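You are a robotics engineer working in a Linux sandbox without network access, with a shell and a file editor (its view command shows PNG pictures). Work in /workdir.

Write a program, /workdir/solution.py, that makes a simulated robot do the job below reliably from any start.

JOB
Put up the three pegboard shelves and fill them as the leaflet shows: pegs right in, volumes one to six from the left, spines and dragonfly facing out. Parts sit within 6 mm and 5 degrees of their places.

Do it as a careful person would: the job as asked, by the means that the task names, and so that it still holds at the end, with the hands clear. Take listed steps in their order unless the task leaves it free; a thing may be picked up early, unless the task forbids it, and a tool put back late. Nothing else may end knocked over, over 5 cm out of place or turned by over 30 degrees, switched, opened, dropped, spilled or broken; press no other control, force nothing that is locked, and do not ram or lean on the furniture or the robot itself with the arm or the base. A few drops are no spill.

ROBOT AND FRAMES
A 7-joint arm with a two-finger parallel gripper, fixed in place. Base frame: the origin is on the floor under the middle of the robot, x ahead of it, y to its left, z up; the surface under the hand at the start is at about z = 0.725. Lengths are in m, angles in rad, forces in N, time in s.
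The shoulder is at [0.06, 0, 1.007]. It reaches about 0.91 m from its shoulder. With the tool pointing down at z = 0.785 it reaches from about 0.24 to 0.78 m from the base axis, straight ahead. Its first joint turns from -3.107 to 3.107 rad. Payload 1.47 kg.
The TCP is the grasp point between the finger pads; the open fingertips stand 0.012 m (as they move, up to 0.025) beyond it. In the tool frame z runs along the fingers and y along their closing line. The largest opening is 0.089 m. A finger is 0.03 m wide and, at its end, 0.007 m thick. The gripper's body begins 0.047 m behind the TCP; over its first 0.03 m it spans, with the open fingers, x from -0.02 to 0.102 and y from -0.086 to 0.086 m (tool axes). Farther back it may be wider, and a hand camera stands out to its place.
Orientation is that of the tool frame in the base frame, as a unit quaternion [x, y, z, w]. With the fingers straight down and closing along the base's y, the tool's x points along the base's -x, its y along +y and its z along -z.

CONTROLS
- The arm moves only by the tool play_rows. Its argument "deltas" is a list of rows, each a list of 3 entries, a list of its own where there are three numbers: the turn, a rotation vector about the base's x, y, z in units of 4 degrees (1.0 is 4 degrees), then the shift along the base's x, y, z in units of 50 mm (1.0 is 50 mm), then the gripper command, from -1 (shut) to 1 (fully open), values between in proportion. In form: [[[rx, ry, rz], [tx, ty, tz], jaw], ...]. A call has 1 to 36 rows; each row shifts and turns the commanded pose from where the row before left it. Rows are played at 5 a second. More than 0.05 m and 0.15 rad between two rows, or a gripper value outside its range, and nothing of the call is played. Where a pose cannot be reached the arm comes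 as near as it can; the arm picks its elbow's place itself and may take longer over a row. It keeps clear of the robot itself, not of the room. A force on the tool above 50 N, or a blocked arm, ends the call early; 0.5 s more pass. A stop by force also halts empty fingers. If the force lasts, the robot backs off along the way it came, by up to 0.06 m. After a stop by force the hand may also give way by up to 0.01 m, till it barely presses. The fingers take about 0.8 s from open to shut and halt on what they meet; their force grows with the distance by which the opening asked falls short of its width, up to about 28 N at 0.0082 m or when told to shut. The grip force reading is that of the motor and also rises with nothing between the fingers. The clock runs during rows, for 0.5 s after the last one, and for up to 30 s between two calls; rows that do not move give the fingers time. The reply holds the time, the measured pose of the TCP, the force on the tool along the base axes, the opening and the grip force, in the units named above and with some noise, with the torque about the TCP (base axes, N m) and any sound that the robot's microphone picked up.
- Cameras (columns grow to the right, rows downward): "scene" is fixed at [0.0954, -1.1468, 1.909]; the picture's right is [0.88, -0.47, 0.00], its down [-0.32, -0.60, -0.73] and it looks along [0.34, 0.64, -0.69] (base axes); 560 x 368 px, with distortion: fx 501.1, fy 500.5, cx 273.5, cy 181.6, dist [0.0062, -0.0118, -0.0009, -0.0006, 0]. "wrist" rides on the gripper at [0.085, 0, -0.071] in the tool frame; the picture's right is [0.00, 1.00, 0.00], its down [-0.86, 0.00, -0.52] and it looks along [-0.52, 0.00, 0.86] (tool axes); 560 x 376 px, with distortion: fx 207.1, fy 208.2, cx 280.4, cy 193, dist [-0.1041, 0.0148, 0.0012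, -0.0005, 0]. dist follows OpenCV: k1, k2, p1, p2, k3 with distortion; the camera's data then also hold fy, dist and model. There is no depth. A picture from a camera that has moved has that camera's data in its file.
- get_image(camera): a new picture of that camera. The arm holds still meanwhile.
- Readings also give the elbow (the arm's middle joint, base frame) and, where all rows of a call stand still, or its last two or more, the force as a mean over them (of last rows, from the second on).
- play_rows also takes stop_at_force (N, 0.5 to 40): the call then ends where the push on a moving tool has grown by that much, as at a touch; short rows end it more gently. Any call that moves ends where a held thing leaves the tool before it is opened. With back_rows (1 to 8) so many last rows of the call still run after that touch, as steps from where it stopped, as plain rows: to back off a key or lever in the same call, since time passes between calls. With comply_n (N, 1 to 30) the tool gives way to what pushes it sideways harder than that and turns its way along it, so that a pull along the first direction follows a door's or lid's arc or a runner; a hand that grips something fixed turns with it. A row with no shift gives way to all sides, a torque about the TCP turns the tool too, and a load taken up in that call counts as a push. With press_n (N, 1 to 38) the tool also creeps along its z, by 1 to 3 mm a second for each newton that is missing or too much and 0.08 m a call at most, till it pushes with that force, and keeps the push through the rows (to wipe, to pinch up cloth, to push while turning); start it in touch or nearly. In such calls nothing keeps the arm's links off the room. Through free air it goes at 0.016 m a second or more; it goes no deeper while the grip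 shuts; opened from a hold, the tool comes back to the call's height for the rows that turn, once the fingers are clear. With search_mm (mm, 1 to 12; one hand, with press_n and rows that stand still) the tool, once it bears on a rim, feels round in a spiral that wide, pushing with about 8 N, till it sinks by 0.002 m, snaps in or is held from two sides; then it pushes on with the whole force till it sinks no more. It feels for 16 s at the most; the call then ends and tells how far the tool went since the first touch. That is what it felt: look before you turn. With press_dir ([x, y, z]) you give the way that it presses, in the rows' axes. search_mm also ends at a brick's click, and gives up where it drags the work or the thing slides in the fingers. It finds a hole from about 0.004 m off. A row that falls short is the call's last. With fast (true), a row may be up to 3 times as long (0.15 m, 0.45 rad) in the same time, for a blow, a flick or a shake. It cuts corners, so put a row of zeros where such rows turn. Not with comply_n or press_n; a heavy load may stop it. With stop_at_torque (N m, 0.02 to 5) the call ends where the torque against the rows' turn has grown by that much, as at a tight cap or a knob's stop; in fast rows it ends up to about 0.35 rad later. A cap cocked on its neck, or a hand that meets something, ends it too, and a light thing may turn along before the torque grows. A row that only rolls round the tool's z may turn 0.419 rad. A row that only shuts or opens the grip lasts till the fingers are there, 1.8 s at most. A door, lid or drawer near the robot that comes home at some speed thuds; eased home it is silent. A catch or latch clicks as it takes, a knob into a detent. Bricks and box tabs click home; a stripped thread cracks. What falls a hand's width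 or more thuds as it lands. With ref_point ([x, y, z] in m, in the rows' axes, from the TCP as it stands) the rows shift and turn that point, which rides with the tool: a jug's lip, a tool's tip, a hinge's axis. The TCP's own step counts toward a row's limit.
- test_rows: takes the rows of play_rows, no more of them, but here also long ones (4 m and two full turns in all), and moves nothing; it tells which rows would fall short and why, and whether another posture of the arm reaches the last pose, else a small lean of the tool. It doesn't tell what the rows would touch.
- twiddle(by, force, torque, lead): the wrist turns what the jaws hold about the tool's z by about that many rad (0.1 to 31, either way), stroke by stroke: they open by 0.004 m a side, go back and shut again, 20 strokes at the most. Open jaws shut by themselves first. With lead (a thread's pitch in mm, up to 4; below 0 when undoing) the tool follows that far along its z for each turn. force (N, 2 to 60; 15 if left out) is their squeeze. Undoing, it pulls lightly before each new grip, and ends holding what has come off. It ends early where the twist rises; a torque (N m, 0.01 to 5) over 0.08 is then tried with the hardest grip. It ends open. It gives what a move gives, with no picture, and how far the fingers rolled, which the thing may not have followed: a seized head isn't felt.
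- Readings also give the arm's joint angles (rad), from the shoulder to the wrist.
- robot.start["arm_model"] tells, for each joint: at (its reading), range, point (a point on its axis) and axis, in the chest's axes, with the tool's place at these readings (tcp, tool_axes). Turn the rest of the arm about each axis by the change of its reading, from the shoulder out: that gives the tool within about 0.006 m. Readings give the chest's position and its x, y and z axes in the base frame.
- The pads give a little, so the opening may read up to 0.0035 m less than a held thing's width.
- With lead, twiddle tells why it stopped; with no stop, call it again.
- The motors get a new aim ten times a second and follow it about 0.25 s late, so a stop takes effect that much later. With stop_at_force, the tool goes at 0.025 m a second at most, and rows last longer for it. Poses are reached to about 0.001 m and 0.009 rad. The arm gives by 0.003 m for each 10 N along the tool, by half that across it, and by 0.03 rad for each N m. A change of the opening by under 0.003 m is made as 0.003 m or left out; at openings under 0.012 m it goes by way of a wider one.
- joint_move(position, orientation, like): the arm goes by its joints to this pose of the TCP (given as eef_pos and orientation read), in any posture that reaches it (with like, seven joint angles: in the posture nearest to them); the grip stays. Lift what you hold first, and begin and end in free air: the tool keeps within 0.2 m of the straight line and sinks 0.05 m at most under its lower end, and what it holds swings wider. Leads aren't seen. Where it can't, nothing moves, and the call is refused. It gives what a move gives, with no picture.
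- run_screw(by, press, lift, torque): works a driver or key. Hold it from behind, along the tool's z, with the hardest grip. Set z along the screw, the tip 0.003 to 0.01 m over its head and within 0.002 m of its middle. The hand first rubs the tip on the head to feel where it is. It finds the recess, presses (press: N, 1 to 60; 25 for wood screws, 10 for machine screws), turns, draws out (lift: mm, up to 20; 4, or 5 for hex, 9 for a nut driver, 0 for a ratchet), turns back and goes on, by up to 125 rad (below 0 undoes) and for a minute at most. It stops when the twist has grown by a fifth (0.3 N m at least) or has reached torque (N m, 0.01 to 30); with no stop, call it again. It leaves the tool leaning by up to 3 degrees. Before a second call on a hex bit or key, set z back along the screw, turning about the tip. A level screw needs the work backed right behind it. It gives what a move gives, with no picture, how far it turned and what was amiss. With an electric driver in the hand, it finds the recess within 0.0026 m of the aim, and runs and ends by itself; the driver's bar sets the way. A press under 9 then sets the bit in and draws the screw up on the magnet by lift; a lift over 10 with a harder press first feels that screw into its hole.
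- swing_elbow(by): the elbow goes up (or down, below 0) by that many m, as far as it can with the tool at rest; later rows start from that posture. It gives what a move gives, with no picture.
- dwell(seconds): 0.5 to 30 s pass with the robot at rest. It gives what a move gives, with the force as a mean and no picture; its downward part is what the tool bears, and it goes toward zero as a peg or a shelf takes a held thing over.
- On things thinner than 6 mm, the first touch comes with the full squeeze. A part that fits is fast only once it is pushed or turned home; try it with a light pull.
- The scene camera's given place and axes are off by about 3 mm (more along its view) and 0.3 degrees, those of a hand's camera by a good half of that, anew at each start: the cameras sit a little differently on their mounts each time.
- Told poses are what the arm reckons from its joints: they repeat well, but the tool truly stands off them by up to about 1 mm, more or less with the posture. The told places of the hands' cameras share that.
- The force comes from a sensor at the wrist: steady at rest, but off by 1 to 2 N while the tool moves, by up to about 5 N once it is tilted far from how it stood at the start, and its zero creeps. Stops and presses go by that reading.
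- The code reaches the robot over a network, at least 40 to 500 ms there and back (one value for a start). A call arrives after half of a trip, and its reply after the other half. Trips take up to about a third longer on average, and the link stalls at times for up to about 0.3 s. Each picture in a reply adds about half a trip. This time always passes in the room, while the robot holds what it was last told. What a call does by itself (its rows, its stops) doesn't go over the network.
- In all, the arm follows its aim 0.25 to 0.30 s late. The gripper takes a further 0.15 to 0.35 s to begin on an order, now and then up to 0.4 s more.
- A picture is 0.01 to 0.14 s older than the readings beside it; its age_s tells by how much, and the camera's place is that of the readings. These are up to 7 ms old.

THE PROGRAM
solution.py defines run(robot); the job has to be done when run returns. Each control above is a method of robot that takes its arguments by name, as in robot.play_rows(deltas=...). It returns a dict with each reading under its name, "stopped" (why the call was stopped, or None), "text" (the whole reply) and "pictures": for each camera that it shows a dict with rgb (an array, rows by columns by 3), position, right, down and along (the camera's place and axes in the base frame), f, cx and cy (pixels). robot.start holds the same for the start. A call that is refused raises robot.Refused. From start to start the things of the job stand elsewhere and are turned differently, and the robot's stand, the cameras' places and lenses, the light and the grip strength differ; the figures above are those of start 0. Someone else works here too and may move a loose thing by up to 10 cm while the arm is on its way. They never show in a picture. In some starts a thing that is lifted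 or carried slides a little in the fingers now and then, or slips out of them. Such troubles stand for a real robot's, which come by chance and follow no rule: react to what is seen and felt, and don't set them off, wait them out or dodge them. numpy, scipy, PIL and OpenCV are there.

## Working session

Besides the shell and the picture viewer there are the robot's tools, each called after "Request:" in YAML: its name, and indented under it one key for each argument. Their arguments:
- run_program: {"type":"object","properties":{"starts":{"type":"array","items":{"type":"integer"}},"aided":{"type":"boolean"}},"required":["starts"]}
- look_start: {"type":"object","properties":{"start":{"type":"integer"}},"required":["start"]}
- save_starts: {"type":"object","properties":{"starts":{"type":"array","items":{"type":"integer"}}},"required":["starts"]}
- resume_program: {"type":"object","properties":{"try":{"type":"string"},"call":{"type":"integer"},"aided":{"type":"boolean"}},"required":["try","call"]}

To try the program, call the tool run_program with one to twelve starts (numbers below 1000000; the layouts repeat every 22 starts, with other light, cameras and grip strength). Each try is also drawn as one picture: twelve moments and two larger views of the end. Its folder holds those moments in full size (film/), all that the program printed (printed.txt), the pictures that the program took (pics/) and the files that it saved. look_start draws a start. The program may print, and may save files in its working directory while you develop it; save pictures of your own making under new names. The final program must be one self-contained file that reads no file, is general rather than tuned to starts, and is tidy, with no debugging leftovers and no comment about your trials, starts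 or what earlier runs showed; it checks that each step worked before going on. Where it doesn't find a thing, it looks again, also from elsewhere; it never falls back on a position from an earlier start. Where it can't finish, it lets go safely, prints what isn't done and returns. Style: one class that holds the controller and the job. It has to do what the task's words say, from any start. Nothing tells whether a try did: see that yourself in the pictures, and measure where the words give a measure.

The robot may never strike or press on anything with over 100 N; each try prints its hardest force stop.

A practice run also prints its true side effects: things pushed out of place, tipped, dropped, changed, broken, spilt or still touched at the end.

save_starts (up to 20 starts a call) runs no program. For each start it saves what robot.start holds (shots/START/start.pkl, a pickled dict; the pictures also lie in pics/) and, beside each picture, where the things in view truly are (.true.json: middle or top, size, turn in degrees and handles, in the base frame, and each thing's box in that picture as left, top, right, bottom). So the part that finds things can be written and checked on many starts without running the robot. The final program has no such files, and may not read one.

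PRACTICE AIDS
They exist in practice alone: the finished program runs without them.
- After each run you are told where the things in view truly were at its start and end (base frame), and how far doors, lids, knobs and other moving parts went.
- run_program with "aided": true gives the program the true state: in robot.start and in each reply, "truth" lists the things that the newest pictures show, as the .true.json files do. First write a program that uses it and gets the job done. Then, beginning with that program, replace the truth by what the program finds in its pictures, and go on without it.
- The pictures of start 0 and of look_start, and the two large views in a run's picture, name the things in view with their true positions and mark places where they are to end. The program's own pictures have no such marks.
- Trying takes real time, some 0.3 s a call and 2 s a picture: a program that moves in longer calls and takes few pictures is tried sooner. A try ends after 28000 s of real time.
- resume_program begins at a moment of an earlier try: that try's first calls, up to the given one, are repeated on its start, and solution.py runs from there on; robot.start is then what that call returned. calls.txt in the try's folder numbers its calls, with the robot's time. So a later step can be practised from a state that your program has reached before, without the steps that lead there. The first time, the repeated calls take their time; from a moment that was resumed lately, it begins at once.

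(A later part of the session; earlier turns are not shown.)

```bash
cd /workdir; cat src/c_vision.py src/d_search.py
```

```text
    # ---------------------------------------------------------------- pictures

    def view_from(self, picture):
        """A wrist picture with what the edge search needs."""
        told = np.eye(4)
        told[:3] = np.array([picture[key] for key in ('right', 'down', 'along', 'position')]).T
        told[:3, :3] = Rotation.from_matrix(told[:3, :3]).as_matrix()
        light = cv2.GaussianBlur(picture['rgb'].astype(np.float32) + 12, (0, 0), 0.7)
        view = Record(told=told, T=told @ self.mount, level=np.log(light), dist=np.array(picture['dist'], float),
                      focal=np.array([picture['f'], picture['fy']]), centre=np.array([picture['cx'], picture['cy']]),
                      layers=[light] + [cv2.Scharr(light, cv2.CV_32F, dx, 1 - dx, scale=1 / 32) for dx in (1, 0)],
                      colour=cv2.blur(picture['rgb'].astype(np.float32), (3, 3)), tool=self.T)
        view.free = self.free_of_hand(view)
        return view

    def free_of_hand(self, view):
        """The pixels in which the gripper does not show; the fingers do not count while they hold something."""
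        key = round(self.width / 0.002), not self.held
        if key not in self.masks:
            mask = self.ranges(view, posed(view.tool, hand_boxes(self.width)[6 if self.held else 0:10])) > 0.99
            self.masks[key] = cv2.erode(mask.astype(np.uint8), np.ones((7, 7)), borderValue=0) > 0
        return self.masks[key]

    @staticmethod
    def ranges(view, boxes):
        """For each pixel the distance to the nearest of the boxes, up to a metre."""
        height, width = view.level.shape[:2]
        pixels = np.stack(np.meshgrid(np.arange(0.5, width, 2.0), np.arange(0.5, height, 2.0)), -1)
        flat = cv2.undistortPoints((pixels.reshape(-1, 1, 2) - view.centre) / view.focal, np.eye(3), view.dist)
        far = carried(view.T, unit(np.c_[flat[:, 0], np.ones(len(flat))]))
        found = np.concatenate([sight(view.T[:3, 3], some, boxes) for some in np.array_split(far, 40)])
        return cv2.resize(found.reshape(pixels.shape[:2]), (width, height), interpolation=cv2.INTER_NEAREST)

    @staticmethod
    def project(view, points):
        local = (points - view.T[:3, 3]) @ view.T[:3, :3]
        x, y = np.moveaxis(local[..., :2] / np.maximum(local[..., 2:], 1e-4), -1, 0)
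        k1, k2, p1, p2, k3 = view.dist
        r2 = np.minimum(x * x + y * y, 4.5)
        gain = 1 + r2 * (k1 + r2 * (k2 + r2 * k3))
        return np.stack([x * gain + 2 * p1 * x * y + p2 * (r2 + 2 * x * x),
                         y * gain + 2 * p2 * x * y + p1 * (r2 + 2 * y * y)], -1) * view.focal + view.centre

    @staticmethod
    def in_picture(view, pixels):
        height, width = view.free.shape
        return view.free[np.clip(pixels[..., 1], 0, height - 1).astype(int),
                         np.clip(pixels[..., 0], 0, width - 1).astype(int)]

    def seen(self, view, points, screens):
        ok = self.in_picture(view, self.project(view, points))
        if ok.any() and len(screens):
            ok[ok] = sight(view.T[:3, 3], points[ok], screens) > 0.99
        return ok

    def colour_of(self, points, normal, views, screens):
        """Log colours of surface points, freed of the camera's cast, from all views that show them."""
        found = [np.zeros((0, 3))]
        for view in views:
            ok = self.seen(view, points, screens)
            if normal is not None:
                ok &= unit(view.T[:3, 3] - points) @ normal > 0.2
            u, v = self.project(view, points[ok]).round().astype(int).T
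            found.append(np.log(view.colour[v, u] + 5) - self.cast)
        return np.vstack(found)

    # ------------------------------------------------------------- edge models

    def edge_peaks(self, edges, T, view, screens, reach):
        """Looks across each visible edge sample and lists the strongest steps in colour near it."""
        points = carried(T, edges[:, :3])
        toward = unit(view.T[:3, 3] - points)
        ok, along = showing(edges, toward @ T[:3, :3], 0.08)
        along = along @ T[:3, :3].T
        ok[ok] = self.seen(view, points[ok], screens)
        if not ok.any():
            return None
        points, along, across = points[ok], along[ok], unit(np.cross(along, toward))[ok]
        pixels = self.project(view, points)
        run = self.project(view, points + along * MM) - pixels
        weight = np.minimum(np.linalg.norm(run, axis=1) / 0.6, 1)
        run = unit(run)
        normal = run[:, ::-1] * (1, -1)
        scale = ((self.project(view, points + across * MM) - pixels) * normal).sum(1) / MM
        count = int(min(np.abs(scale).max() * reach + 3, 45) / 0.5)
        steps = np.arange(-count, count + 1) * 0.5
        taps = (pixels[:, None, None] + steps[:, None] * normal[:, None, None]
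                + np.array([-2, 0, 2])[:, None, None] * run[:, None, None]).astype(np.float32)
        light, gx, gy = (cv2.remap(layer, taps.reshape(len(points), -1, 2), None, cv2.INTER_CUBIC)
                         .reshape(len(points), 3, -1, 3).mean(1) for layer in view.layers)
        step, astray = (gx * d[:, :1, None] + gy * d[:, 1:, None] for d in (normal, run))
        strong, light = np.linalg.norm(step, axis=2), np.maximum(light, 6)
        left, middle, right = strong[:, :-2], strong[:, 1:-1], strong[:, 2:]
        value = np.linalg.norm(step / light, axis=2) - np.linalg.norm(astray / light, axis=2)
        value = np.maximum(value[:, 1:-1] - 0.006, 0) * (middle > left) * (middle >= right)
        value *= self.in_picture(view, taps[:, 1, 1:-1])
        place = steps[1:-1] + 0.25 * (left - right) / np.minimum(left + right - 2 * middle, -1e-9)
        best = np.argsort(-value, axis=1)[:, :8]
        value = np.take_along_axis(value, best, 1)
        padding = ((0, 0), (0, 8 - best.shape[1]))
        return Record(index=np.nonzero(ok)[0], points=points, pull=across * scale[:, None], weight=weight,
                      place=np.pad(np.take_along_axis(place, best, 1), padding),
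                      value=np.pad(value / (value + 0.03), padding))

    @staticmethod
    def pixel_rates(peaks, origin):
        """How far each sample moves across its edge for a twist about the origin."""
        return np.c_[peaks.pull, np.cross(peaks.points - origin, peaks.pull)]

    @staticmethod
    def settle(rates, place, value, weight, step, blurs, prior=0.05):
        """Draws the samples to their nearest peaks, and gives the step that does it."""
        for blur in blurs:
            miss = place - (rates @ step)[:, None]
            pull = value * np.exp(-0.5 * (miss / blur) ** 2)
            total = pull.sum(1)
            trust = weight * total / (total + 0.3)
            firm = rates.T @ (rates * trust[:, None]) + prior * np.eye(len(step))
            step = step + np.linalg.solve(
                firm, rates.T @ (trust * (pull * miss).sum(1) / (total + 1e-9)) - prior * step)
        return step

    def fit(self, edges, T, views, screens, moves, loose=np.zeros((0, 6)), scales=(1.0, 0.25)):
        """Fits an edge model. The rows of moves are the twists that span the search; loose ones are only settled."""
        size = np.linalg.norm(edges[:, :3], axis=1).max()
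        result = Record(T=T, score=0.0, count=0.0)
        for scale in scales:
            span = np.vstack([moves * scale, loose])
            reach = np.linalg.norm(span[:, :3].sum(0)) + np.linalg.norm(span[:, 3:].sum(0)) * size * 0.7
            sets = [peaks for peaks in (self.edge_peaks(edges, result.T, view, screens, max(reach, 0.003))
                                        for view in views) if peaks]
            if not sets:
                return Record(T=T, score=0.0, count=0.0)
            rates = np.vstack([self.pixel_rates(peaks, result.T[:3, 3]) for peaks in sets]) @ span.T
            place, value, weight = (np.concatenate([getattr(peaks, key) for peaks in sets])
                                    for key in ('place', 'value', 'weight'))
            side = {1: 41, 2: 25, 3: 13, 4: 7}.get(len(moves), 3)
            trials = np.array(list(itertools.product(np.linspace(-1, 1, side), repeat=len(moves))), np.float32)
            trials = np.pad(trials, ((0, 0), (0, len(loose))))
            blur = np.maximum(np.linalg.norm(rates / np.r_[[side - 1] * len(moves), [1.5] * len(loose)], axis=1), 0.7)
            some = slice(None, None, len(rates) // 400 + 1)
            bins = np.arange(-48, 48.1, 0.5, dtype=np.float32)
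            table = (value[some, :, None] * np.exp(
                -0.5 * ((bins - place[some, :, None]) / blur[some, None, None]) ** 2)).max(1) * weight[some, None]
            index = np.clip(rates[some].astype(np.float32) @ trials.T * 2 + 96.5, 0, 192).astype(np.int32)
            step = trials[np.take_along_axis(table, index, 1).sum(0).argmax()]
            step = self.settle(rates, place, value, weight, step, [blur[:, None]] * 2 + [0.8] * 4)
            miss = place - (rates @ step)[:, None]
            score = (value * np.exp(-0.5 * (miss / 0.8) ** 2)).max(1) @ weight / (weight.sum() + 10)
            result = Record(T=twisted(result.T, step @ span), score=score, count=weight.sum())
        return result

    @staticmethod
    def flat_moves(reach, angle):
        """The twists of a thing that stands on a level surface."""
        return np.diag([reach, reach, 0, 0, 0, angle])[[0, 1, 5] if angle else [0, 1]]

    # ---------------------------------------------------------------- pegboard

    def find_pegboard(self, view):
        """A first guess of the pegboard's pose from the pattern of its dark holes, or None."""
        grey = view.level.mean(2)
        spots = cv2.GaussianBlur(grey, (0, 0), 7) - cv2.GaussianBlur(grey, (0, 0), 2)
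        spots = np.clip(spots, -0.05, 0.15) * view.free
        holes = grid_mm([0], HOLE_COLUMNS, HOLE_ROWS)
        places = grid_mm(np.arange(700, 930, 4), np.arange(-300, 300, 4), [TABLE / MM])
        best, found = 0.06, None
        for yaw in np.arange(-10, 10.1, 1.0) * DEG:
            pixels = self.project(view, places[:, None] + carried(turn(EZ * yaw), holes)).astype(np.float32)
            score = cv2.remap(spots, pixels, None, cv2.INTER_LINEAR).mean(1)
            if score.max() > best:
                best, found = score.max(), shift(places[score.argmax()]) @ turn(EZ * yaw)
        return found

    def calibrate(self, T, views):
        """Fits the pegboard's pose and the camera's seat on the hand together to the holes."""
        T = self.fit(PEGBOARD_EDGES, T, views, [], self.flat_moves(0.006, 1.5 * DEG)).T
        own = np.diag([0.01, 0.01, 0.002, 0, 0, 0.03])[[0, 1, 2, 5]]
        seat = np.diag([0.0015] * 3 + [0.003] * 3)
        start, step = T, np.zeros(10)
        for blurs in ([2.0, 1.5, 1.2], [1.2, 1.0], [0.8] * 3):
            rates, sets = [], []
            for view in views:
                peaks = self.edge_peaks(PEGBOARD_EDGES, T, view, [], 0.005)
                if peaks:
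                    axes = np.kron(np.eye(2), view.T[:3, :3])
                    rates.append(np.c_[self.pixel_rates(peaks, T[:3, 3]) @ own.T,
                                       -self.pixel_rates(peaks, view.T[:3, 3]) @ axes @ seat])
                    sets.append(peaks)
            rates = np.vstack(rates)
            place, value, weight = (np.concatenate([getattr(peaks, key) for peaks in sets])
                                    for key in ('place', 'value', 'weight'))
            step = self.settle(rates, place + (rates @ step)[:, None], value, weight, step, blurs, prior=6.0)
            T = twisted(start, step[:4] @ own)
            self.mount = twisted(np.eye(4), step[4:] @ seat)
            for view in views:
                view.T = view.told @ self.mount
        between = carried(T, grid_mm([0], HOLE_COLUMNS[1:] - 40, HOLE_ROWS[1:] + 30))
        grey = np.median(self.colour_of(between, -T[:3, 0], views, []), axis=0)
        self.cast = self.cast + grey - grey.mean()
        return T
    # -------------------------------------------------------- looking for parts

    def plane_views(self, views, area, z, screens, from_z):
        """Each view's picture laid on a level plane, with a weight that is zero where screens show."""
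        (x0, y0), (x1, y1) = area
        xs, ys = np.arange(x0, x1, CELL), np.arange(y0, y1, CELL)
        plane = np.stack(np.broadcast_arrays(xs, ys[:, None], z), -1).astype(np.float32)
        outlines = [corners(box) for box in screens]
        for view in views:
            eye = view.T[:3, 3]
            if eye[2] < z + 0.05:
                continue
            pixels = self.project(view, plane).astype(np.float32)
            free = self.in_picture(view, pixels).astype(np.uint8)
            for points in outlines:
                if points[:, 2].max() > from_z and points[:, 2].min() < eye[2] - 0.03:
                    drop = eye[2] - np.clip(points[:, 2:], from_z, eye[2] - 0.03)
                    shadow = (eye[:2] + (points[:, :2] - eye[:2]) * (eye[2] - z) / drop - (x0, y0)) / CELL
                    cv2.fillConvexPoly(free, cv2.convexHull(shadow.round().astype(np.int32)), 0)
            steep = (eye[2] - z) ** 2 / ((plane - eye) ** 2).sum(2)
            weight = cv2.erode(free, np.ones((3, 3))) * np.clip(steep * 2 - 0.4, 0, 1)
            yield cv2.remap(view.level, pixels, None, cv2.INTER_LINEAR), weight.astype(np.float32)

    @staticmethod
    def summits(score, apart, count):
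        """The cells of the highest local maxima."""
        top = (score >= cv2.dilate(score, np.ones((apart, apart)))) & (score > 0.01)
        cells = np.argwhere(top)
        return cells[np.argsort(-score[top])[:count]]

    def rectangle_spots(self, views, area, z, size, screens, count):
        """Places (x, y, yaw of the long side) at which the views agree on a level rectangle."""
        second = fourth = 0j
        total = 0.7
        for level, weight in self.plane_views(views, area, z, screens, z + 0.004):
            gx, gy = (cv2.Scharr(level, cv2.CV_32F, dx, 1 - dx, scale=1 / 32) for dx in (1, 0))
            double = (gx * gx - gy * gy).sum(2) + 2j * (gx * gy).sum(2)
            strength = np.sqrt(np.abs(double))
            double /= strength ** 2 + 1e-9
            weight_here = weight * strength / (strength + 0.04)
            second, fourth = second + weight_here * double, fourth + weight_here * double ** 2
            total = total + weight
        if np.isscalar(total):
            return []
        pad = int(np.hypot(*size) / CELL / 2) + 2
        second, fourth = (np.pad(sums / total, pad).astype(np.complex64) for sums in (second, fourth))
        rows, columns = total.shape
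        yaws = np.arange(0, np.pi, min(5 * DEG, 0.009 / size[0]))
        best, best_yaw = np.zeros(total.shape, np.float32), np.zeros(total.shape)
        for yaw in yaws:
            long = np.array([np.cos(yaw), np.sin(yaw)])
            short = np.array([-long[1], long[0]])
            common, signed = 0.6 * (fourth * np.exp(-4j * yaw)).real, (second * np.exp(-2j * yaw)).real
            score = 0
            for response, along, out, taps, share in ((common - signed, long * size[0], short * size[1], 10, 0.3),
                                                      (common + signed, short * size[1], long * size[0], 3, 0.2)):
                response = cv2.GaussianBlur(response.astype(np.float32), (0, 0), 0.8)
                for side in (-0.5, 0.5):
                    cells = (((np.arange(taps)[:, None] + 0.5) / taps - 0.5) * along + side * out) / CELL + pad
                    mean = sum(response[j:j + rows, i:i + columns] for i, j in cells.round().astype(int)) / taps
                    score = score + share * np.sqrt(np.maximum(mean, 0))
            best_yaw[score > best] = yaw
            best = np.maximum(best, score)
        return [(area[0][0] + i * CELL, area[0][1] + j * CELL, best_yaw[j, i])
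                for j, i in self.summits(best, 11, count)]

    def blob_spots(self, views, area, screens, count):
        """Places at which all views show something darker than the surface round it, or of another tint."""
        found, total = 0.0, 0.3
        for level, weight in self.plane_views(views, area, TABLE + 0.035, screens, 0.0):
            shown = (weight > 0).astype(np.float32)
            odd = level - cv2.blur(level * shown[..., None], (61, 61)) / (cv2.blur(shown, (61, 61))[..., None] + 1e-6)
            tint = np.linalg.norm(odd[..., ::2] - odd[..., 1:2], axis=2)
            found = found + weight * np.clip(tint / 0.15 + np.maximum(-odd.mean(2), 0) / 0.5 - 0.3, 0, 1)
            total = total + weight
        if np.isscalar(total):
            return []
        score = cv2.GaussianBlur(((found / total) ** 2).astype(np.float32), (0, 0), 5)
        return [(area[0][0] + i * CELL, area[0][1] + j * CELL, 0.0) for j, i in self.summits(score, 15, count)]

    def looks_of(self, kind, T, views, screens):
        """The colour of each of a kind's marked patches; not a number where one is out of sight."""
        looks = {}
        for name, (points, normal) in KINDS[kind].patches.items():
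            found = self.colour_of(carried(T, points), None if normal is None else T[:3, :3] @ normal, views, screens)
            looks[name] = np.median(found, axis=0) if len(found) > 2 else np.full(3, np.nan)
        return looks

    def likeness(self, kind, looks):
        """How well the colours suit the kind, from 0 to 1."""
        def above(value, limit):
            return 0.95 if np.isnan(value) else float(np.clip(1 + (value - limit) / 0.15, 0, 1))

        red, green, blue = looks['body']
        if kind == 'book':
            return above(0.25 - (red - blue), 0) * above(0.15 - abs(red - green), 0)
        if kind == 'vase':
            return above(blue - red, 0.12) * above(0.25 - (blue - green), 0) * above(0.45 - (green - red), 0)
        if kind == 'plant':
            return above(looks['leaves'][1] - looks['leaves'][2], 0.15) * above(red - blue, 0.2) * above(
                looks['leaves'][1] - looks['leaves'][0], -0.05)
        if kind == 'bookend':
            return above(0.3 - abs(red - blue), 0) * above(0.1 - abs(green - (red + blue) / 2), 0)
        if kind == 'frame':
            return above(red - blue, -0.05) * above(0.22 - (red - green), 0)
        return above(red - blue, 0.15)

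    def candidates(self, kind, spots, views, screens):
        """Fits a kind at each of the spots; the best come first."""
        shape, found = KINDS[kind], []
        for x, y, yaw in spots:
            middle = np.array([x, y, TABLE + shape.height])
            near = sorted((view for view in views if self.in_picture(view, self.project(view, middle))),
                          key=lambda view: np.linalg.norm(view.T[:3, 3] - middle))[:7]
            rests = [shift(x, y, TABLE + shape.height) @ turn(EZ * (yaw + more)) @ shape.rest for more in shape.yaws]
            if self.likeness(kind, self.looks_of(kind, rests[0], near, screens)) < 0.05:
                continue
            fit = max((self.fit(shape.edges, T, near, screens, self.flat_moves(*shape.slack)) for T in rests),
                      key=lambda fit: fit.score)
            fit.kind, fit.views = kind, near
            fit.merit = fit.score * self.likeness(kind, self.looks_of(kind, fit.T, near, screens))
            found.append(fit)
        return sorted(found, key=lambda fit: -fit.merit)

    def search(self, kind, views, area, screens, count):
        """Candidates for a kind standing somewhere in the area."""
        shape = KINDS[kind]
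        if shape.top is None:
            spots = self.blob_spots(views, area, screens, count)
        else:
            spots = self.rectangle_spots(views, area, TABLE + shape.top[0], shape.top[1:], screens, count)
        return self.candidates(kind, spots, views, screens)
```

```bash
cd /workdir; cat src/d_seek.py src/e_survey.py
```

```text
    # --------------------------------------------- looking for parts in any pose

    def edge_volume(self, views, corner, cells, screens):
        """For each of the lines and each voxel, how strongly the views show an edge there that runs that way."""
        axes = [corner[k] + VOXEL * np.arange(cells[k], dtype=np.float32) for k in (2, 1, 0)]
        voxels = np.stack(np.meshgrid(*axes, indexing='ij')[::-1], -1)
        coarse = voxels[2::5, 2::5, 2::5]
        parent = np.arange(coarse[..., 0].size).reshape(coarse.shape[:3]).repeat(5, 0).repeat(5, 1).repeat(5, 2).ravel()
        found, total = np.zeros((len(LINES), parent.size), np.uint16), np.ones(parent.size, np.uint16)
        voxels, coarse = voxels.reshape(-1, 3), coarse.reshape(-1, 1, 3)
        for view in views:
            gx, gy = (layer / view.layers[0] for layer in view.layers[1:])
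            double = (gy * gy - gx * gx).sum(2) - 2j * (gx * gy).sum(2)
            strength = np.sqrt(np.abs(double))
            double *= np.sqrt(strength / (strength + 0.04)) / (strength ** 2 + 1e-9)
            maps = np.maximum((double[..., None] * np.exp(-2j * np.pi * np.arange(12) / 12)).real, 0).astype(np.float32) ** 2
            maps = cv2.dilate(maps, np.ones((3, 3)))
            maps = (np.maximum(maps - 0.6 * cv2.blur(maps, (25, 25)), 0) * 255).astype(np.uint8)
            u, v = np.clip(self.project(view, voxels) + 0.5, 0, np.array(maps.shape[1::-1]) - 1).astype(int).T
            shown = np.nonzero(view.free[v, u] & (np.linalg.norm(voxels - view.T[:3, 3], axis=1)
                                                  < self.ranges(view, screens)[v, u] - VOXEL))[0]
            run = self.project(view, coarse + LINES * MM) - self.project(view, coarse)
            bins = np.round(np.arctan2(run[..., 1], run[..., 0]) * 12 / np.pi).astype(np.int8).T % 12
            first, block = ((v * maps.shape[1] + u) * 12)[shown], parent[shown]
            for sums, line in zip(found, bins):
                sums[shown] += maps.ravel()[first + line[block]]
            total[shown] += 1
        return (found // total).astype(np.uint8).reshape(len(LINES), *cells[::-1])

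    def volume_spots(self, kind, volume, corner, leanings, count):
        """The poses at which a kind's edges, as they show from above, meet the most in an edge volume.

        Each leaning is a direction that points down, with the heights of the lowest point to be tried.
        """
        edges, radius = KINDS[kind].edges, np.linalg.norm(KINDS[kind].half)
        pad = int(radius / VOXEL) + 2
        windows = np.lib.stride_tricks.sliding_window_view(
            np.pad(volume, ((0, 0), (0, 2 * pad), (pad, pad), (pad, pad))), volume.shape[2:], (2, 3))
        best, which, poses = np.zeros(volume.shape[2:], np.float32), np.zeros(volume.shape[2:], int), []
        for down, heights in leanings:
            lean = attitude(down)
            shown, along = showing(edges, -down, 0.2)
            some = np.nonzero(shown)[0][np.linspace(0, shown.sum() - 1, min(shown.sum(), 48)).astype(int)]
            lean[2, 3] = (edges[:, :3] @ down).max()
            still = kind in ROUND and abs(down[2]) > 0.999
            for yaw in np.arange(0, 2 * np.pi, 7 if still else max(0.009 / radius, 5 * DEG)):
                T = turn(EZ * yaw) @ lean
                x, y, z = np.round(carried(T, edges[some, :3]) / VOXEL).astype(int).T
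                line = np.abs(along[some] @ T[:3, :3].T @ LINES.T).argmax(1)
                for level in np.round(np.array(heights) / VOXEL).astype(int):
                    score = windows[line, z + level, y + pad, x + pad].sum(0, np.uint16) / np.float32(255 * (len(some) + 6))
                    which[score > best] = len(poses)
                    np.maximum(best, score, out=best)
                    poses.append(moved(T, z=level * VOXEL))
        return [moved(poses[which[j, i]], corner + VOXEL * np.array([i, j, 0])) for j, i in self.summits(best, 5, count)]

    def sightings(self, thing, views, floor, extent):
        """Fits of a thing in any pose on or above an area of a floor; the best come first, and no two are alike."""
        kind, screens = thing.kind, self.world(thing).boxes[1:]
        cells = np.ceil(np.r_[2 * np.array(extent), 0.135] / VOXEL / 5).astype(int) * 5
        corner = floor[:3, 3] - np.r_[extent, 0]
        volume = self.edge_volume(views, corner, cells, screens)
        stances = [down for down in STANCES[kind] if kind not in SLABS or down.min() < 0]
        low = [down for down in downs(kind) if np.abs(down) @ thing.shape.half < thing.shape.half.min() + 0.02]
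        found, kept = [], []
        for moves, count, leanings in (
                (self.flat_moves(0.005, 5 * DEG), 12, [(down, [0]) for down in stances]),
                (ALL_MOVES, 12, [(down, np.arange(0.008, 0.11, 0.006)) for down in stances]),
                (ALL_MOVES, 16, [(down, [0]) for down in downs(kind)] + [(down, [0.008, 0.016]) for down in low])):
            found += [self.rated(thing, self.fit(thing.shape.edges, T, views, screens, moves).T, views, floor)
                      for T in self.volume_spots(kind, volume, corner, leanings, count)]
        for fit in sorted(found, key=lambda fit: -fit.merit):
            if all(np.linalg.norm((fit.T - other.T)[:3, 3]) > 0.02 for other in kept):
                kept.append(fit)
        return kept

    @staticmethod
    def rested(thing, T, floor):
        """A pose set square on a floor if it is nearly so, and whether it was; a round thing is rolled so that y is level."""
        T = inverse(floor) @ T
        if thing.kind == 'peg':
            T = T @ turn(EX * np.arctan2(-T[2, 1], T[2, 2]))
        elif thing.kind in ROUND:
            T = T @ turn(EZ * np.arctan2(-T[2, 1], -T[2, 0]))
        down = T[:3, :3] @ max(STANCES[thing.kind], key=lambda down: -T[2, :3] @ down)
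        level = shift(T[:3, 3]) @ attitude(down) @ shift(-T[:3, 3]) @ T
        lowest = carried(level, thing.shape.edges[:, :3])[:, 2].min()
        resting = -down[2] > np.cos(2 * DEG + 0.002 / thing.shape.half.max()) and abs(lowest) < 0.003
        return floor @ (moved(level, z=-lowest) if resting else T), resting

    def rated(self, thing, T, views, floor):
        """A thing's fit at about a pose, with a merit that also counts its colours and how it meets the room."""
        boxes = self.world(thing).boxes
        T, resting = self.rested(thing, T, floor)
        fit = self.fit(thing.shape.edges, T, views, boxes[1:], self.flat_moves(0.001, DEG), scales=(1.0,))
        inside = np.einsum('bji,bnj->bni', boxes[:, :3, :3], carried(fit.T, thing.shape.edges[:, :3]) - boxes[:, None, :3, 3])
        depth = (boxes[:, None, 3, :3] - np.abs(inside)).min(2).max(0)
        looks = self.looks_of(thing.kind, fit.T, views, boxes[1:])
        fit.parts = (self.likeness(thing.kind, looks), self.cover_likeness(thing, looks), np.mean(depth > 0.005), depth.max(), resting)  #D
        fit.merit = (fit.score * self.likeness(thing.kind, looks) * self.cover_likeness(thing, looks)
                     * np.exp(-8 * np.mean(depth > 0.005) - 100 * max(-0.004 - depth.max(), 0)) + 0.03 * resting)
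        return fit

    @staticmethod
    def cover_likeness(thing, looks):
        """How well the tint of the covers suits a volume, from 0 to 1."""
        sides = [looks[side] for side in ('left', 'right') if side in looks and not np.isnan(looks[side][0])]
        if not sides:
            return 0.8 if thing.kind == 'book' else 1.0
        seen, known = np.mean(sides, axis=0), COVERS[thing.name]
        seen, known = seen - seen.mean(), known - known.mean()
        miss = np.linalg.norm(seen - known * np.clip(seen @ known / (known @ known), 0.4, 1.4))
        return float(np.clip(1.4 - 4 * miss, 0.2, 1))

    def print_evidence(self, thing, T, views, screens):
        """How well the prints that show bear out a pose: above 0 if they do, below if they do not."""
        total, sign = 0.0, -1 if thing.name == PALE_VOLUME else 1
        for on, beside, normal, contrast in thing.shape.marks:
            found, weights = 0.0, 1e-6
            for view in views:
                way = view.T[:3, 3] - carried(T, on.mean(0))
                inked, plain = (self.colour_of(carried(T, points), T[:3, :3] @ normal, [view], screens) for points in (on, beside))
                if len(inked) + len(plain) > 0.9 * (len(on) + len(beside)):
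                    weight = (0.3 * way @ T[:3, :3] @ normal / (way @ way)) ** 2
                    found, weights = found + weight * sign * (inked.mean() - plain.mean()) / contrast, weights + weight
            total += (np.clip(found / weights, -1, 1) - 0.5) * min(weights / 0.3, 1)
        return total

    def right_way_round(self, thing, T, views):
        """Of the half turns that keep a thing's outline, the one that its edges and its prints bear out best."""
        screens = self.world(thing).boxes[1:]

        def merit(T):
            return (self.fit(thing.shape.edges, T, views, screens, self.flat_moves(0.001, 0), scales=(1.0,)).score
                    + 0.15 * self.print_evidence(thing, T, views, screens)
                    - 0.004 * np.linalg.norm(twist_between(thing.last, T)[3:]))

        return max((T @ flip for flip in FLIPS), key=merit) if thing.kind in SLABS else T

    def polished(self, thing, T, views, floor):
        """The best fit of a thing near a pose, which may be well off along one of its axes or the wrong way round."""
        edges, screens = thing.shape.edges, self.world(thing).boxes[1:]
        best = self.fit(edges, T, views, screens, ALL_MOVES)
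        for moves in [np.r_[axis * 0.022, 0, 0, 0][None] for axis in T[:3, :3].T] + [ALL_MOVES * 1.5, ALL_MOVES * 0.5]:
            best = max(best, self.fit(edges, best.T, views, screens, moves, ALL_MOVES[3:] * 0.3 * (len(moves) == 1)),
                       key=lambda fit: fit.score)
        return self.rated(thing, self.right_way_round(thing, best.T, views), views, floor)

    def haunts(self, point):
        """The areas in which to look for what was last at a point, the likeliest first, as floor and half sizes."""
        x, y, _ = carried(inverse(self.board), point) / MM
        middles = [(np.clip(x, -480, -100), np.clip(y, -800, 330))]
        middles += sorted(itertools.product((-450, -130), (-800, -430, -60, 300)),
                          key=lambda middle: np.hypot(middle[0] - x, middle[1] - y))
        found = [(self.board @ shift(x * MM, y * MM), (0.24, 0.24)) for x, y in middles]
        for shelf in self.shelves():
            offset = carried(inverse(shelf.T), point)
            gap = (np.abs(offset) - shelf.shape.half)[:2].max()
            found.insert(len(found) if gap > 0.12 or offset[2] < 0 else int(gap > 0),
                         (shelf.T @ shift(z=0.008), shelf.shape.half[:2] + 0.04))
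        return found

    def look_over(self, floor):
        """Pictures of an area from all sides. Whatever they do not show at its known pose counts as lost."""
        self.set_jaws(OPENING)
        point = floor[:3, 3] + 0.02 * EZ
        views = (self.views_of(point, 0.36, TABLE_SIDES) if floor[2, 3] < TABLE + 0.01
                 else self.views_of(point, 0.28, SHELF_SIDES, heading(self.board)))
        for thing in self.things:
            if thing.T is not None and np.linalg.norm(thing.T[:3, 3] - point) < 0.3 and not (
                    thing.kind in HOLDERS and thing.placed):
                fit = self.refit(thing, views)
                if fit.count > 150 and fit.score < 0.25:
                    self.lose(thing, thing.T)
                elif fit.count > 150 and np.linalg.norm((fit.T - thing.T)[:3, 3]) > (0.007 if thing.placed else 0.003):
                    thing.T, thing.placed = fit.T, False
        return views

    def close_views(self, thing, T):
        self.set_jaws(OPENING)
        return self.views_of(T[:3, 3], 0.19 + 0.4 * thing.shape.half.max(), CLOSE_SIDES)

    def seek(self, thing):
        """Looks for a lost thing, first round where it was last known, and measures it from near by."""
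        best = Record(merit=0.0)
        self.log('SEEK', thing.name, thing.last[:3, 3].round(3))  #D
        for count, (floor, extent) in enumerate(self.haunts(thing.last[:3, 3])):
            views = self.look_over(floor)
            for fit in self.sightings(thing, views, floor, extent)[:2] if views else ():
                if best.merit < 0.45 and fit.merit > max(0.24, best.merit - 0.05):
                    self.log('sighted', fit.T[:3, 3].round(3), round(fit.merit, 2), round(fit.score, 2))  #D
                    fit = self.polished(thing, fit.T, views + self.close_views(thing, fit.T), floor)
                    best = max(best, fit, key=lambda fit: fit.merit)
            if best.merit > max(0.45 - 0.015 * count, 0.33):
                break
        if best.merit < 0.25:
            thing.setbacks += SETBACKS // 2
            raise RuntimeError(f'the {thing.name} was not found')
        thing.T, thing.movable, thing.unsure = best.T, True, True
        thing.placed = thing.kind != 'peg' and self.fault(thing) < 0.7
        self.log('FOUND', thing.name, best.T[:3, 3].round(3), 'up', best.T[2, :3].round(2), round(best.merit, 2), np.round(best.parts, 2), self.truly(best.T, thing))  #D
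        self.checkpoint('sought ' + thing.name)  #D

    def remeasure(self, thing):
        """Measures anew, in all its freedoms, a thing that may not lie quite as it is thought to."""
        views, floor, thing.last = self.close_views(thing, thing.T), self.floor_under(thing.T[:3, 3]), thing.T
        seeds = thing.T, self.refit(thing, views, 0.022, 14 * DEG).T
        best = max((self.polished(thing, T, views, floor) for T in seeds), key=lambda fit: fit.merit)
        self.log('REMEASURE', thing.name, (twist_between(thing.T, best.T) * ([1000] * 3 + [57.3] * 3)).round(), 'up', best.T[2, :3].round(2), round(best.merit, 2), self.truly(best.T, thing))  #D
        if best.merit < 0.4:
            self.lose(thing, thing.T)
            raise RuntimeError(f'the {thing.name} is not where it was left')
        thing.T = best.T
    # ------------------------------------------------------------------ survey

    def look_from(self, eye, tilt, yaw=0.0, roll=0.0):
        """Takes a picture with the camera at a place; None if the arm cannot get there."""
        T = slant(tilt * DEG, yaw * DEG) @ turn(EZ * roll * DEG)
        T[:3, 3] = eye - T[:3, :3] @ CAMERA
        if self.judge(posed(T, self.airborne()), self.world(), 0.015)[0]:
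            return None
        try:
            self.go_to_start([T])
        except RuntimeError:
            return None
        return self.look()

    def locate_pegboard(self):
        """Finds the pegboard, which also places the furniture round it."""
        for y in (0.0, -0.12, 0.1):
            view = self.look_from(np.array([0.5, y, 1.2]), 60)
            guess = view and self.find_pegboard(view)
            if guess is not None:
                break
        else:
            raise RuntimeError('the pegboard was not found')
        self.fixed = np.concatenate([self.fixed, posed(guess, np.concatenate([FURNITURE, CLUTTER]))])
        views = [view] + [self.look_from(carried(guess, np.array(eye) * MM), *angles) for eye, angles in (
            ((-230, 120, 370), (50, 10, -80)), ((-170, 0, 300), (85, 0, 0)), ((-230, -120, 370), (50, -10, 80)))]
        return guess, [view for view in views if view]

    def survey(self):
        """Finds the pegboard and all parts from a sweep over the table."""
        guess, views = self.locate_pegboard()
        sweep = [(x, y) for k, y in enumerate((-380, -170, 40, 210, 350)) for x in (-450, -290, -110)[::(-1) ** k]]
        views += filter(None, [self.look_from(carried(guess, np.array([x, y, 385]) * MM), 22 + (x > -200) * 6)
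                               for x, y in sweep])
        self.board = self.calibrate(guess, views)
        self.board[2, 3] = TABLE
        self.fixed = np.concatenate([posed(self.board, TABLE_TOP), OWN_BASE, posed(self.board, FURNITURE)])
        self.log('pegboard', self.board[:3, 3].round(4), heading(self.board), twist_between(np.eye(4), self.mount).round(4), self.cast)  #D
        self.things = [self.new_thing(*step) for step in LEAFLET]
        self.find_all(views)

    def new_thing(self, name, kind, place, yaw):
        """A part not yet found. The pegs have play in their holes, so all that they carry sags a little."""
        goal = shift(np.array(place) * MM)
        if kind != 'peg':
            goal = moved(goal, z=goal[0, 3] * SAG - 0.0007) @ turn(-EY * SAG)
        return Record(name=name, kind=kind, shape=KINDS[kind], T=None, placed=False, movable=False, unsure=False,
                      tries=0, setbacks=0, last=shift(0.5), goal=self.board @ goal @ turn(EZ * yaw * DEG))

    def screens(self, *left_out):
        """Everything that hides or confuses a part on the table."""
        return np.concatenate([self.world(*left_out).boxes[1:], posed(self.board, NOT_TABLE)])

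    def table_area(self):
        return (self.board[0, 3] - 0.6, self.board[1, 3] - 0.56), (self.board[0, 3] + 0.11, self.board[1, 3] + 0.49)

    def best_fits(self, kind, count, views, area, screens, spots=12):
        """Up to count good candidates that stand in nothing else."""
        found, solid = [], screens[screens[:, 3, :3].min(1) > 0.0045]
        for fit in self.search(kind, views, area, screens, spots):
            box = posed(fit.T, KINDS[kind].box)
            if len(found) < count and fit.merit > 0.34 and box_gaps(box, solid).min() > -0.012:
                found.append(fit)
                solid = np.concatenate([solid, box])
        return found

    def find_all(self, views):
        for kind in ('book', 'long board', 'short board', 'peg', 'vase', 'plant', 'bookend', 'frame'):
            things = [thing for thing in self.things if thing.kind == kind]
            fits = self.best_fits(kind, len(things), views, self.table_area(), self.screens())
            if kind == 'book':
                things = self.tell_volumes(things, fits)
            elif kind == 'bookend':
                fits.sort(key=lambda fit: -fit.T[0, 0])
            else:
                fits.sort(key=lambda fit: -fit.T[1, 3])
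            for thing, fit in zip(things, fits):
                thing.T, thing.movable = fit.T, kind not in ('peg', 'long board', 'short board')
                self.log('found', thing.name, fit.T[:3, 3].round(4), round(heading(fit.T) / DEG, 1), round(fit.merit, 2))  #D
        for thing in self.things:
            if thing.T is not None and not thing.movable:
                self.fixed = np.concatenate([self.fixed, posed(thing.T, HOLDERS[thing.kind])])

    def tell_volumes(self, books, fits):
        """The volumes that the fits show, told apart by their covers; also turns each fit spine to the front."""
        costs = np.zeros((len(fits), len(books)))
        for row, fit in zip(costs, fits):
            others = np.concatenate([self.screens()] + [posed(other.T, KINDS['book'].box)
                                                        for other in fits if other is not fit])
            if fit.T[0, 0] < 0:
                fit.T = fit.T @ turn(EZ * np.pi)
            looks = self.looks_of('book', fit.T, fit.views, others)
            if looks['spine'].mean() > looks['pages'].mean() + 0.5 and np.std(looks['pages'] - looks['body']) > 0.12:
                fit.T = fit.T @ turn(EZ * np.pi)
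            sides = [looks[side] for side in ('left', 'right') if not np.isnan(looks[side][0])] or [looks['spine']]
            miss = np.nan_to_num(np.mean(sides, axis=0) - looks['body']) - (list(COVERS.values()) - np.log([235, 230, 215]))
            row[:] = np.std(miss, axis=1) + 0.1 * np.abs(miss.mean(1) + 0.3)
            self.log('cover', fit.T[:2, 3].round(3), (np.mean(sides, axis=0) - looks['body']).round(2), row.round(2))  #D
        return [books[k] for k in linear_sum_assignment(costs)[1]]
```

```bash
cd /workdir; cat src/f_plan.py
```

```text
    # ---------------------------------------------------------------- planning

    def on_board(self, T, x=0.0, y=0.0, z=0.0):
        """The pose shifted along the pegboard's axes."""
        return moved(T, self.board[:3, :3] @ (x, y, z))

    def stretch(self, T):
        """How far the wrist is from the shoulder."""
        return np.linalg.norm(carried(T, -WRIST * EZ) - self.points[1])

    @staticmethod
    def foot(thing, T):
        """The point under a thing's middle at the height of its lowest edge."""
        return np.r_[T[:2, 3], T[2, 3] + (thing.shape.edges[:, :3] @ T[2, :3]).min()]

    def shelved(self, thing, T):
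        """Whether a thing at T is up at the pegboard, and not on the table."""
        return self.foot(thing, T)[2] > TABLE + 0.06 and carried(inverse(self.board), T[:3, 3])[0] > -0.125

    def ways(self, thing, T, at, style='straight'):
        """The tool's ways to its pose at a thing at T, with the thing and without it; each is far, near and at."""
        def path(*offsets):
            return [self.on_board(at, *offset) for offset in offsets] + [at]

        def along_pads(way):
            return moved(at, unit(way - at[:3, 1] * (way @ at[:3, 1])) * 0.066)

        back, out = -at[:3, 2], -self.board[:3, 0]
        if not self.shelved(thing, T):
            foot = self.foot(thing, T)
            aside, lift = {'straight': (0 * EZ, 0.05 * EZ), 'drawn out': (0.14 * out, 0.11 * out + 0.02 * EZ),
                           'slanted': (0.12 * unit(back * (1, 1, 0)), 0.05 * unit(back + 0.3 * EZ))}[style]
            high = moved(raised(shift(foot + 0.06 * EZ), TABLE + 0.165), aside)
            for lean in np.arange(0, 37, 6) * DEG:
                far = high @ turn(np.cross(unit(foot - self.points[1]), EZ) * lean) @ shift(-foot) @ at
                if self.stretch(far) < EASY_REACH:
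                    break
            return [far, moved(at, lift), at], [far, along_pads(back if style == 'drawn out' else lift), at]
        if thing.kind == 'peg':
            return (path((-0.14, 0, max(0.0, CRUISE - at[2, 3])), (-0.056, 0, 0)),
                    path((-0.09, 0, 0.06), (-0.045, 0, 0.03)))
        if thing.kind.endswith('board'):
            over = max(0.03, 0.98 - at[2, 3])
            return path((-0.13, 0, over), (-0.02, 0, 0.025)), path((-0.1, 0, over / 2), (-0.07, 0, 0))
        side = -0.007 * (thing.kind == 'book' and abs(at[2, 1]) < 0.1)
        return (path((-0.12, side, 0.06), (0, side, 0.03)),
                [self.on_board(at, -0.11, 0, 0.077), along_pads(out + 0.7 * EZ), at])

    @staticmethod
    def squared(T, pick):
        """Where a thing at T will stand once the fingers have shut on it."""
        return T @ pick.lean

    def pick_ways(self, thing, pick):
        T = self.squared(thing.T, pick)
        return (self.ways(thing, T, T @ pick.hold.T, pick.style)[0],
                self.ways(thing, T, thing.T @ pick.entry, pick.style)[1])

    def new_pick(self, hold, lean, entry, width, cost):
        return Record(hold=hold, lean=lean, entry=entry, width=width, cost=cost, blockers=set(),
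                      checks=[self.check_grasp, self.check_pick, self.check_arm])

    def pinches(self, thing, final):
        """The holds within reach on a thing as it stands, each with the turn that suits the thing to it and a cost."""
        count, T = SYMMETRY.get(thing.kind, 1), thing.T
        floor = self.foot(thing, T)[2] if self.shelved(thing, T) and thing.kind != 'peg' else TABLE
        for hold, k in itertools.product(grasps(thing.kind, final), range(count)):
            flip = turn(EZ * 2 * np.pi * k / count)
            at, cost = T @ flip @ hold.T, hold.cost
            level = abs(at[2, 1]) < 0.5
            sunk = max(0.0, floor + 0.003 - (at[2, 3] + 0.024 * at[2, 2] - 0.0155 * abs(at[2, 0]))) * level
            if at[2, 2] > 0.1 or sunk > (0.012 if final else 0.016) or self.stretch(at) > FULL_REACH + 0.04:
                continue
            if not final:
                cost += 0.8 * (1 + at[2, 2]) * level + 10 * np.linalg.norm(carried(at, PAD * EZ)[:2] - T[:2, 3])
            for more in (0, 0.009) if level and not final and T[2, 2] < 0.99 else (0,):
                lifted = inverse(T @ flip) @ moved(at, z=sunk + more)
                if not more or (np.abs(carried(lifted, 0.011 * EZ)) < thing.shape.half).all():
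                    yield Record(T=lifted, width=hold.width) if sunk + more else hold, flip, cost + 50 * sunk + 120 * more

    def picks(self, thing, final):
        """The ways to take a thing that are within reach, not yet checked for room."""
        T, found = thing.T, []
        twists = [np.multiply(twist, way * DEG) for twist in TWISTS.get(thing.kind, ()) for way in (1, -1)]
        for hold, flip, cost in self.pinches(thing, final):
            at = T @ flip @ hold.T
            found.append(self.new_pick(hold, flip, flip @ hold.T, hold.width, cost))
            pad, ahead = shift(carried(at, PAD * EZ)), np.cross(at[:3, 1], EZ)
            for yaw, tip in twists if np.abs(T[2, :3]).max() > 0.99 and abs(at[2, 1]) < 0.1 else ():
                lean = (inverse(T) @ pad @ turn(EZ * yaw) @ turn(ahead * np.sign(ahead @ T[:3, 3]) * tip)
                        @ inverse(pad) @ T @ flip)
                found.append(self.new_pick(hold, lean, lean @ hold.T, hold.width + 0.05 * np.hypot(yaw, tip),
                                           cost + 1 + 7 * abs(yaw) + 20 * abs(tip)))
        for scoop in scoops(thing.kind) if thing.kind in SLABS and not final else ():
            if T[2, :3] @ scoop.up > 0.7 and (T @ scoop.entry)[2, 2] < 0.1:
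                found.append(self.new_pick(scoop.hold, scoop.lean, scoop.entry, scoop.width, scoop.cost))
        return found

    def load_clash(self, thing, path, hold, world):
        load = posed(inverse(hold.T), thing.shape.box)
        need = np.minimum(self.leeway(posed(path[2], load), world, 0.0), -0.002)
        far_off = np.linalg.norm((path[1] - path[2])[:3, 3]) > 0.08
        return self.judge(posed(self.swept(path[:2 + far_off]), load), world, need)[0]

    def check_grasp(self, thing, pick, world):
        at = thing.T @ pick.entry
        pick.blockers = {None} if self.stretch(at) > FULL_REACH else self.hand_clash(
            [at], min(pick.width + ROOMS[-1], OPENING), world)[0]

    def check_pick(self, thing, pick, world):
        """Gives a pick the path and the opening that meet the least."""
        rated = []
        for (fee, pick.style), room in itertools.product(self.styles(thing), ROOMS):
            loaded, empty = self.pick_ways(thing, pick)
            if abs((empty[1] - empty[2])[:3, 3] @ empty[2][:3, 2]) < 0.01:
                continue
            opening = min(pick.width + room, OPENING)
            touched, near = self.hand_clash(empty + loaded[2:], opening, world)
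            touched |= self.hand_clash(loaded, pick.hold.width, world)[0] | self.load_clash(thing, loaded, pick.hold, world)
            rated.append(Record(cost=pick.cost + 0.5 * near + fee + 150 * (ROOMS[0] - room), blockers=touched,
                                style=pick.style, opening=opening, path=empty + loaded[::-1]))
            if not touched:
                break
        vars(pick).update(vars(min(rated, key=self.price, default=Record(blockers={None}))))

    def styles(self, thing):
        """The ways in which a thing may be lifted, with their fees."""
        if self.shelved(thing, thing.T):
            return [(0, 'straight')]
        close = carried(inverse(self.board), thing.T[:3, 3])[0] > -0.2
        return [(0, 'straight'), (0.5, 'slanted')] + [(2, 'drawn out')] * int(close)

    @staticmethod
    def release_width(thing, width):
        return min(width + (0.022 if thing.kind.endswith('board') else 0.013), OPENING)

    def check_place(self, thing, place, world):
        """Gives a place its path, and finds what stands in that."""
        at = place.T @ place.hold.T
        if at[2, 2] > 0.1 or self.stretch(at) > FULL_REACH:
            place.blockers = {None}
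            return
        loaded, empty = self.ways(thing, place.T, at)
        place.path = loaded + empty[1::-1]
        touched, near = self.hand_clash(place.path, self.release_width(thing, place.hold.width), world)
        place.blockers = touched | self.load_clash(thing, loaded, place.hold, world)
        place.cost += 0.5 * near
        if place.blockers and place.spare:
            place.blockers = {None}

    def check_arm(self, thing, option, world):
        """Adds what the arm makes of an option's path."""
        touched, cost, option.q = (self.postures(option.path, world) or [({None}, 0.0, None)])[0]
        option.blockers = option.blockers | touched
        option.cost += 0.5 * cost

    def check_carry(self, thing, plan, world):
        """Joins a plan's pick and place by a route on which rows can carry the thing, or at a fee by joint moves."""
        hold, rated = plan.pick.hold, [Record(path=plan.pick.path, q=plan.pick.q, blockers=set(), cost=9.0)]
        boxes = np.concatenate([hand_boxes(hold.width), posed(inverse(hold.T), thing.shape.box)])
        for route in itertools.islice(self.routes(plan.pick.path[-1], plan.place.path[0], boxes, world), 3):
            path = plan.pick.path + route + plan.place.path
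            for touched, cost, q in self.postures(path, world)[:1]:
                rated.append(Record(path=path, q=q, blockers=touched, cost=0.5 * cost))
            if self.price(rated[-1]) < 1.2:
                break
        vars(plan).update(vars(min(rated, key=self.price)))

    @staticmethod
    def imagining(thing, T, planner):
        """What a planner makes of a thing at another pose."""
        here, thing.T = thing.T, T
        plan, thing.T = planner(thing), here
        return plan

    def check_onward(self, thing, plan, world):
        """Rules out a plan after which the thing could not be taken straight to its place."""
        target = plan.targets[0]
        if not hasattr(target, 'serves'):
            onward = self.imagining(thing, target.T, self.plan_final)
            target.serves = bool(onward) and not onward.pick.blockers
        if not target.serves:
            plan.blockers = {None}

    @staticmethod
    def price(*options, guess=0.9):
        """The options' costs, with a guess for the checks still to come and a fee for each thing in the way."""
        blockers = set().union(*(option.blockers for option in options))
        if None in blockers:
            return np.inf
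        return 10 * len(blockers) + sum(option.cost + guess * len(getattr(option, 'checks', ())) for option in options)

    def suiting(self, hold, targets):
        """The targets at which a hold has the tool point down, and hardly back toward the robot."""
        at = np.array([target.T for target in targets]).reshape(-1, 4, 4) @ hold.T
        outward = (at[:, :2, 2] * unit(at[:, :2, 3] - self.points[0, :2])).sum(1)
        return list(itertools.compress(targets, (at[:, 2, 2] < 0.1) & (outward > -0.55)))

    def cheapest(self, thing, picks, targets, checks=()):
        """The best plan from one of the picks to one of the targets.

        Each is checked only as far as is needed, and the longer that takes, the more those count that are nearly checked.
        """
        world, places, queue, order, effort = self.world(thing), {}, [], itertools.count(), 0

        def price(plan):
            return self.price(plan, plan.pick, plan.place, guess=0.9 * (1 + effort // 50))

        def enter(plan):
            if price(plan) < np.inf:
                heapq.heappush(queue, (price(plan), next(order), plan))

        def propose(pick, targets):
            while targets:
                place = places.setdefault((id(pick.hold), len(targets)), Record(
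                    **vars(targets[0]), hold=pick.hold, blockers=set(), checks=[self.check_place, self.check_arm]))
                if None not in place.blockers:
                    return enter(Record(pick=pick, place=place, targets=targets, fresh=True, cost=0.0, blockers=set(),
                                        checks=[self.check_carry, *checks]))
                targets = targets[1:]

        suited = {key: self.suiting(hold, targets) for key, hold in {id(pick.hold): pick.hold for pick in picks}.items()}
        for pick in picks:
            propose(pick, suited[id(pick.hold)])
        while queue and effort < 400:
            known, _, plan = heapq.heappop(queue)
            part = max(plan.pick, plan.place, key=lambda option: len(option.checks))
            part = part if part.checks else plan
            if price(plan) < known + 1e-6:
                if not part.checks:
                    plan.blockers = plan.blockers | plan.pick.blockers | plan.place.blockers
                    plan.cost = known
                    return plan
                effort += (part is plan) * 3 + (len(part.checks) == 1)
                part.checks.pop(0)(thing, part, world)
            if plan.fresh and (len(plan.pick.checks) < 2 or None in plan.place.blockers):
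                plan.fresh = False
                propose(plan.pick, plan.targets[1:])
            enter(plan)
        return None

    def final_targets(self, thing):
        """A thing's place, and the spots from which it can be pushed there."""
        return [Record(T=self.on_board(thing.goal, x * MM) @ shift(y=y * MM), cost=cost, spare=False)
                for x, y, cost in ((0, 0, 0), *STANDOFFS.get(thing.kind, ()))]

    def plan_final(self, thing):
        return self.cheapest(thing, self.picks(thing, True), self.final_targets(thing))

    def room_for(self, *options):
        """The boxes that the hand and the arm sweep on the options' paths."""
        swept = []
        for option in options:
            swept += [posed(self.swept(option.path, 0.04), hand_boxes(0.05)),
                      self.arm_boxes(self.follow(option.q[None], option.path)[0][0, ::2])]
        return np.concatenate([boxes.reshape(-1, 4, 4) for boxes in swept])

    def free_spots(self, thing, stance, yaws, keep_free=(), count=30):
        """Targets on the table, away from the work, its edge and other things, with the stance turned to the robot."""
        places = grid_mm(np.arange(-560, -170, 30), np.arange(-800, 380, 30), [-self.foot(thing, stance)[2] / MM])
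        spots = carried(self.board, places)
        away = spots[:, :2] - self.points[0, :2]
        reach, others, found = np.linalg.norm(away, axis=1), self.world(thing).boxes[1:], []
        for yaw, fee in yaws.items():
            poses = np.tile(stance, (len(spots), 1, 1))
            bearings = np.arctan2(away[:, 1], away[:, 0]) + yaw * DEG
            poses[:, :3, :3] = Rotation.from_rotvec(np.outer(bearings, EZ)).as_matrix() @ stance[:3, :3]
            poses[:, :3, 3] = spots
            boxes = posed(shift(z=0.001) @ poses, thing.shape.box)[:, 0]
            room = box_gaps(others, boxes, 0.07)
            inside = places[:, 0] - np.abs(self.board[:3, 0] @ poses[:, :3, :3]) @ thing.shape.half - TABLE_EDGE
            fine = (0.27 < reach) & (reach < 0.8) & (room > 0.035) & (inside > 0.02)
            for swept in keep_free:
                fine &= box_gaps(swept, boxes, 0.02) > 0.015
            costs = (fee + 50 * (0.07 - room) + 2 * (places[:, 1] > -0.4) + 6 * np.abs(reach - 0.6)
                     + 25 * np.maximum(0.12 - inside, 0))
            kept = []
            for k in np.nonzero(fine)[0][np.argsort(costs[fine])]:
                if len(kept) < count and np.linalg.norm(spots[kept] - spots[k], axis=1).min(initial=1) > 0.055:
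                    kept.append(k)
            found += [Record(T=poses[k], spare=True, cost=costs[k]) for k in kept]
        return sorted(found, key=lambda spot: spot.cost)

    def spare_targets(self, thing, keep_free=()):
        """Lists of free spots with their fees: upright and turned to the robot, turned otherwise, in other stances."""
        upright = turn(EZ * (heading(thing.goal) - heading(self.board))) @ thing.shape.rest
        facing = (0, 30, -30, 60, -60, 90) if thing.kind.endswith('board') else (0,)
        yield 0, self.free_spots(thing, upright, {yaw: abs(yaw) / 90 for yaw in facing}, keep_free)
        yaws = {yaw: abs(yaw) / 180 for yaw in range(-135, 181, 45)}
        yield 5, self.free_spots(thing, upright, yaws, keep_free, 5)
        for fee, stances in STOPOVERS.get(thing.kind, {}).items():
            spots = [spot for down in stances for spot in self.free_spots(thing, attitude(down), yaws, keep_free, 4)]
            yield fee, sorted(spots, key=lambda spot: spot.cost)

    def plan_aside(self, thing, for_regrip=False, keep_free=()):
        """A plan to stand a thing on a free spot; for a regrip, on one from which it can go on toward its place."""
        best, picks = None, self.picks(thing, False)
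        for fee, spots in self.spare_targets(thing, keep_free):
            if best and best.cost < fee + 14:
                break
            picks = [pick for pick in picks if None not in pick.blockers]
            plan = self.cheapest(thing, picks, spots, [self.check_onward] * (for_regrip and not fee))
            if plan and not (best and best.cost < plan.cost + fee):
                best, plan.cost = plan, plan.cost + fee
        return best

    def plan_push(self, thing, T, way):
        """A path on which the shut fingertips push a thing, low down, along one of the pegboard's axes to T."""
        world, half, along = self.world(thing), thing.shape.half, self.board[:3, :3] @ way
        travel = max(0.0, (T[:3, 3] - thing.T[:3, 3]) @ along)
        height = 0.0 if half[2] < 0.02 else (0.02 if way[0] else 0.016) - half[2]
        point = T[:3, 3] - along * (half @ np.abs(way)) + T[:3, 2] * height
        if thing.kind == 'book':
            point -= self.board[:3, 1] * 0.003 * way[0]
        options = []
        for tilt, yaw, roll in itertools.product((57, 48, 67), way[1] * np.array([25, 15, 40]) if way[1] else (0,),
                                                 (0,) if thing.kind == 'peg' else (90, -90)):
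            at = slant(tilt * DEG, heading(self.board) + yaw * DEG) @ turn(EZ * roll * DEG)
            tips = corners(boxes_mm((-15.5, 15.5, -7.5, 7.5, 25, 25))[0]) @ at[:3, :3].T
            at[:3, 3] = point - tips[tips @ along > (tips @ along).max() - 0.002].mean(0)
            near = moved(at, -along * (travel + 0.012))
            path = [moved(near @ shift(z=-0.11), z=0.02), near, at]
            touched, cost = self.hand_clash(path[:2] + [moved(at, -along * 0.007)], 0.0, world)
            options.append(Record(path=path, blockers=touched, cost=0.3 * cost + abs(tilt - 57) / 20))
            if None not in touched:
                self.check_arm(thing, options[-1], world)
                if self.price(options[-1]) < 1.5:
                    break
        return min(options, key=self.price)
```

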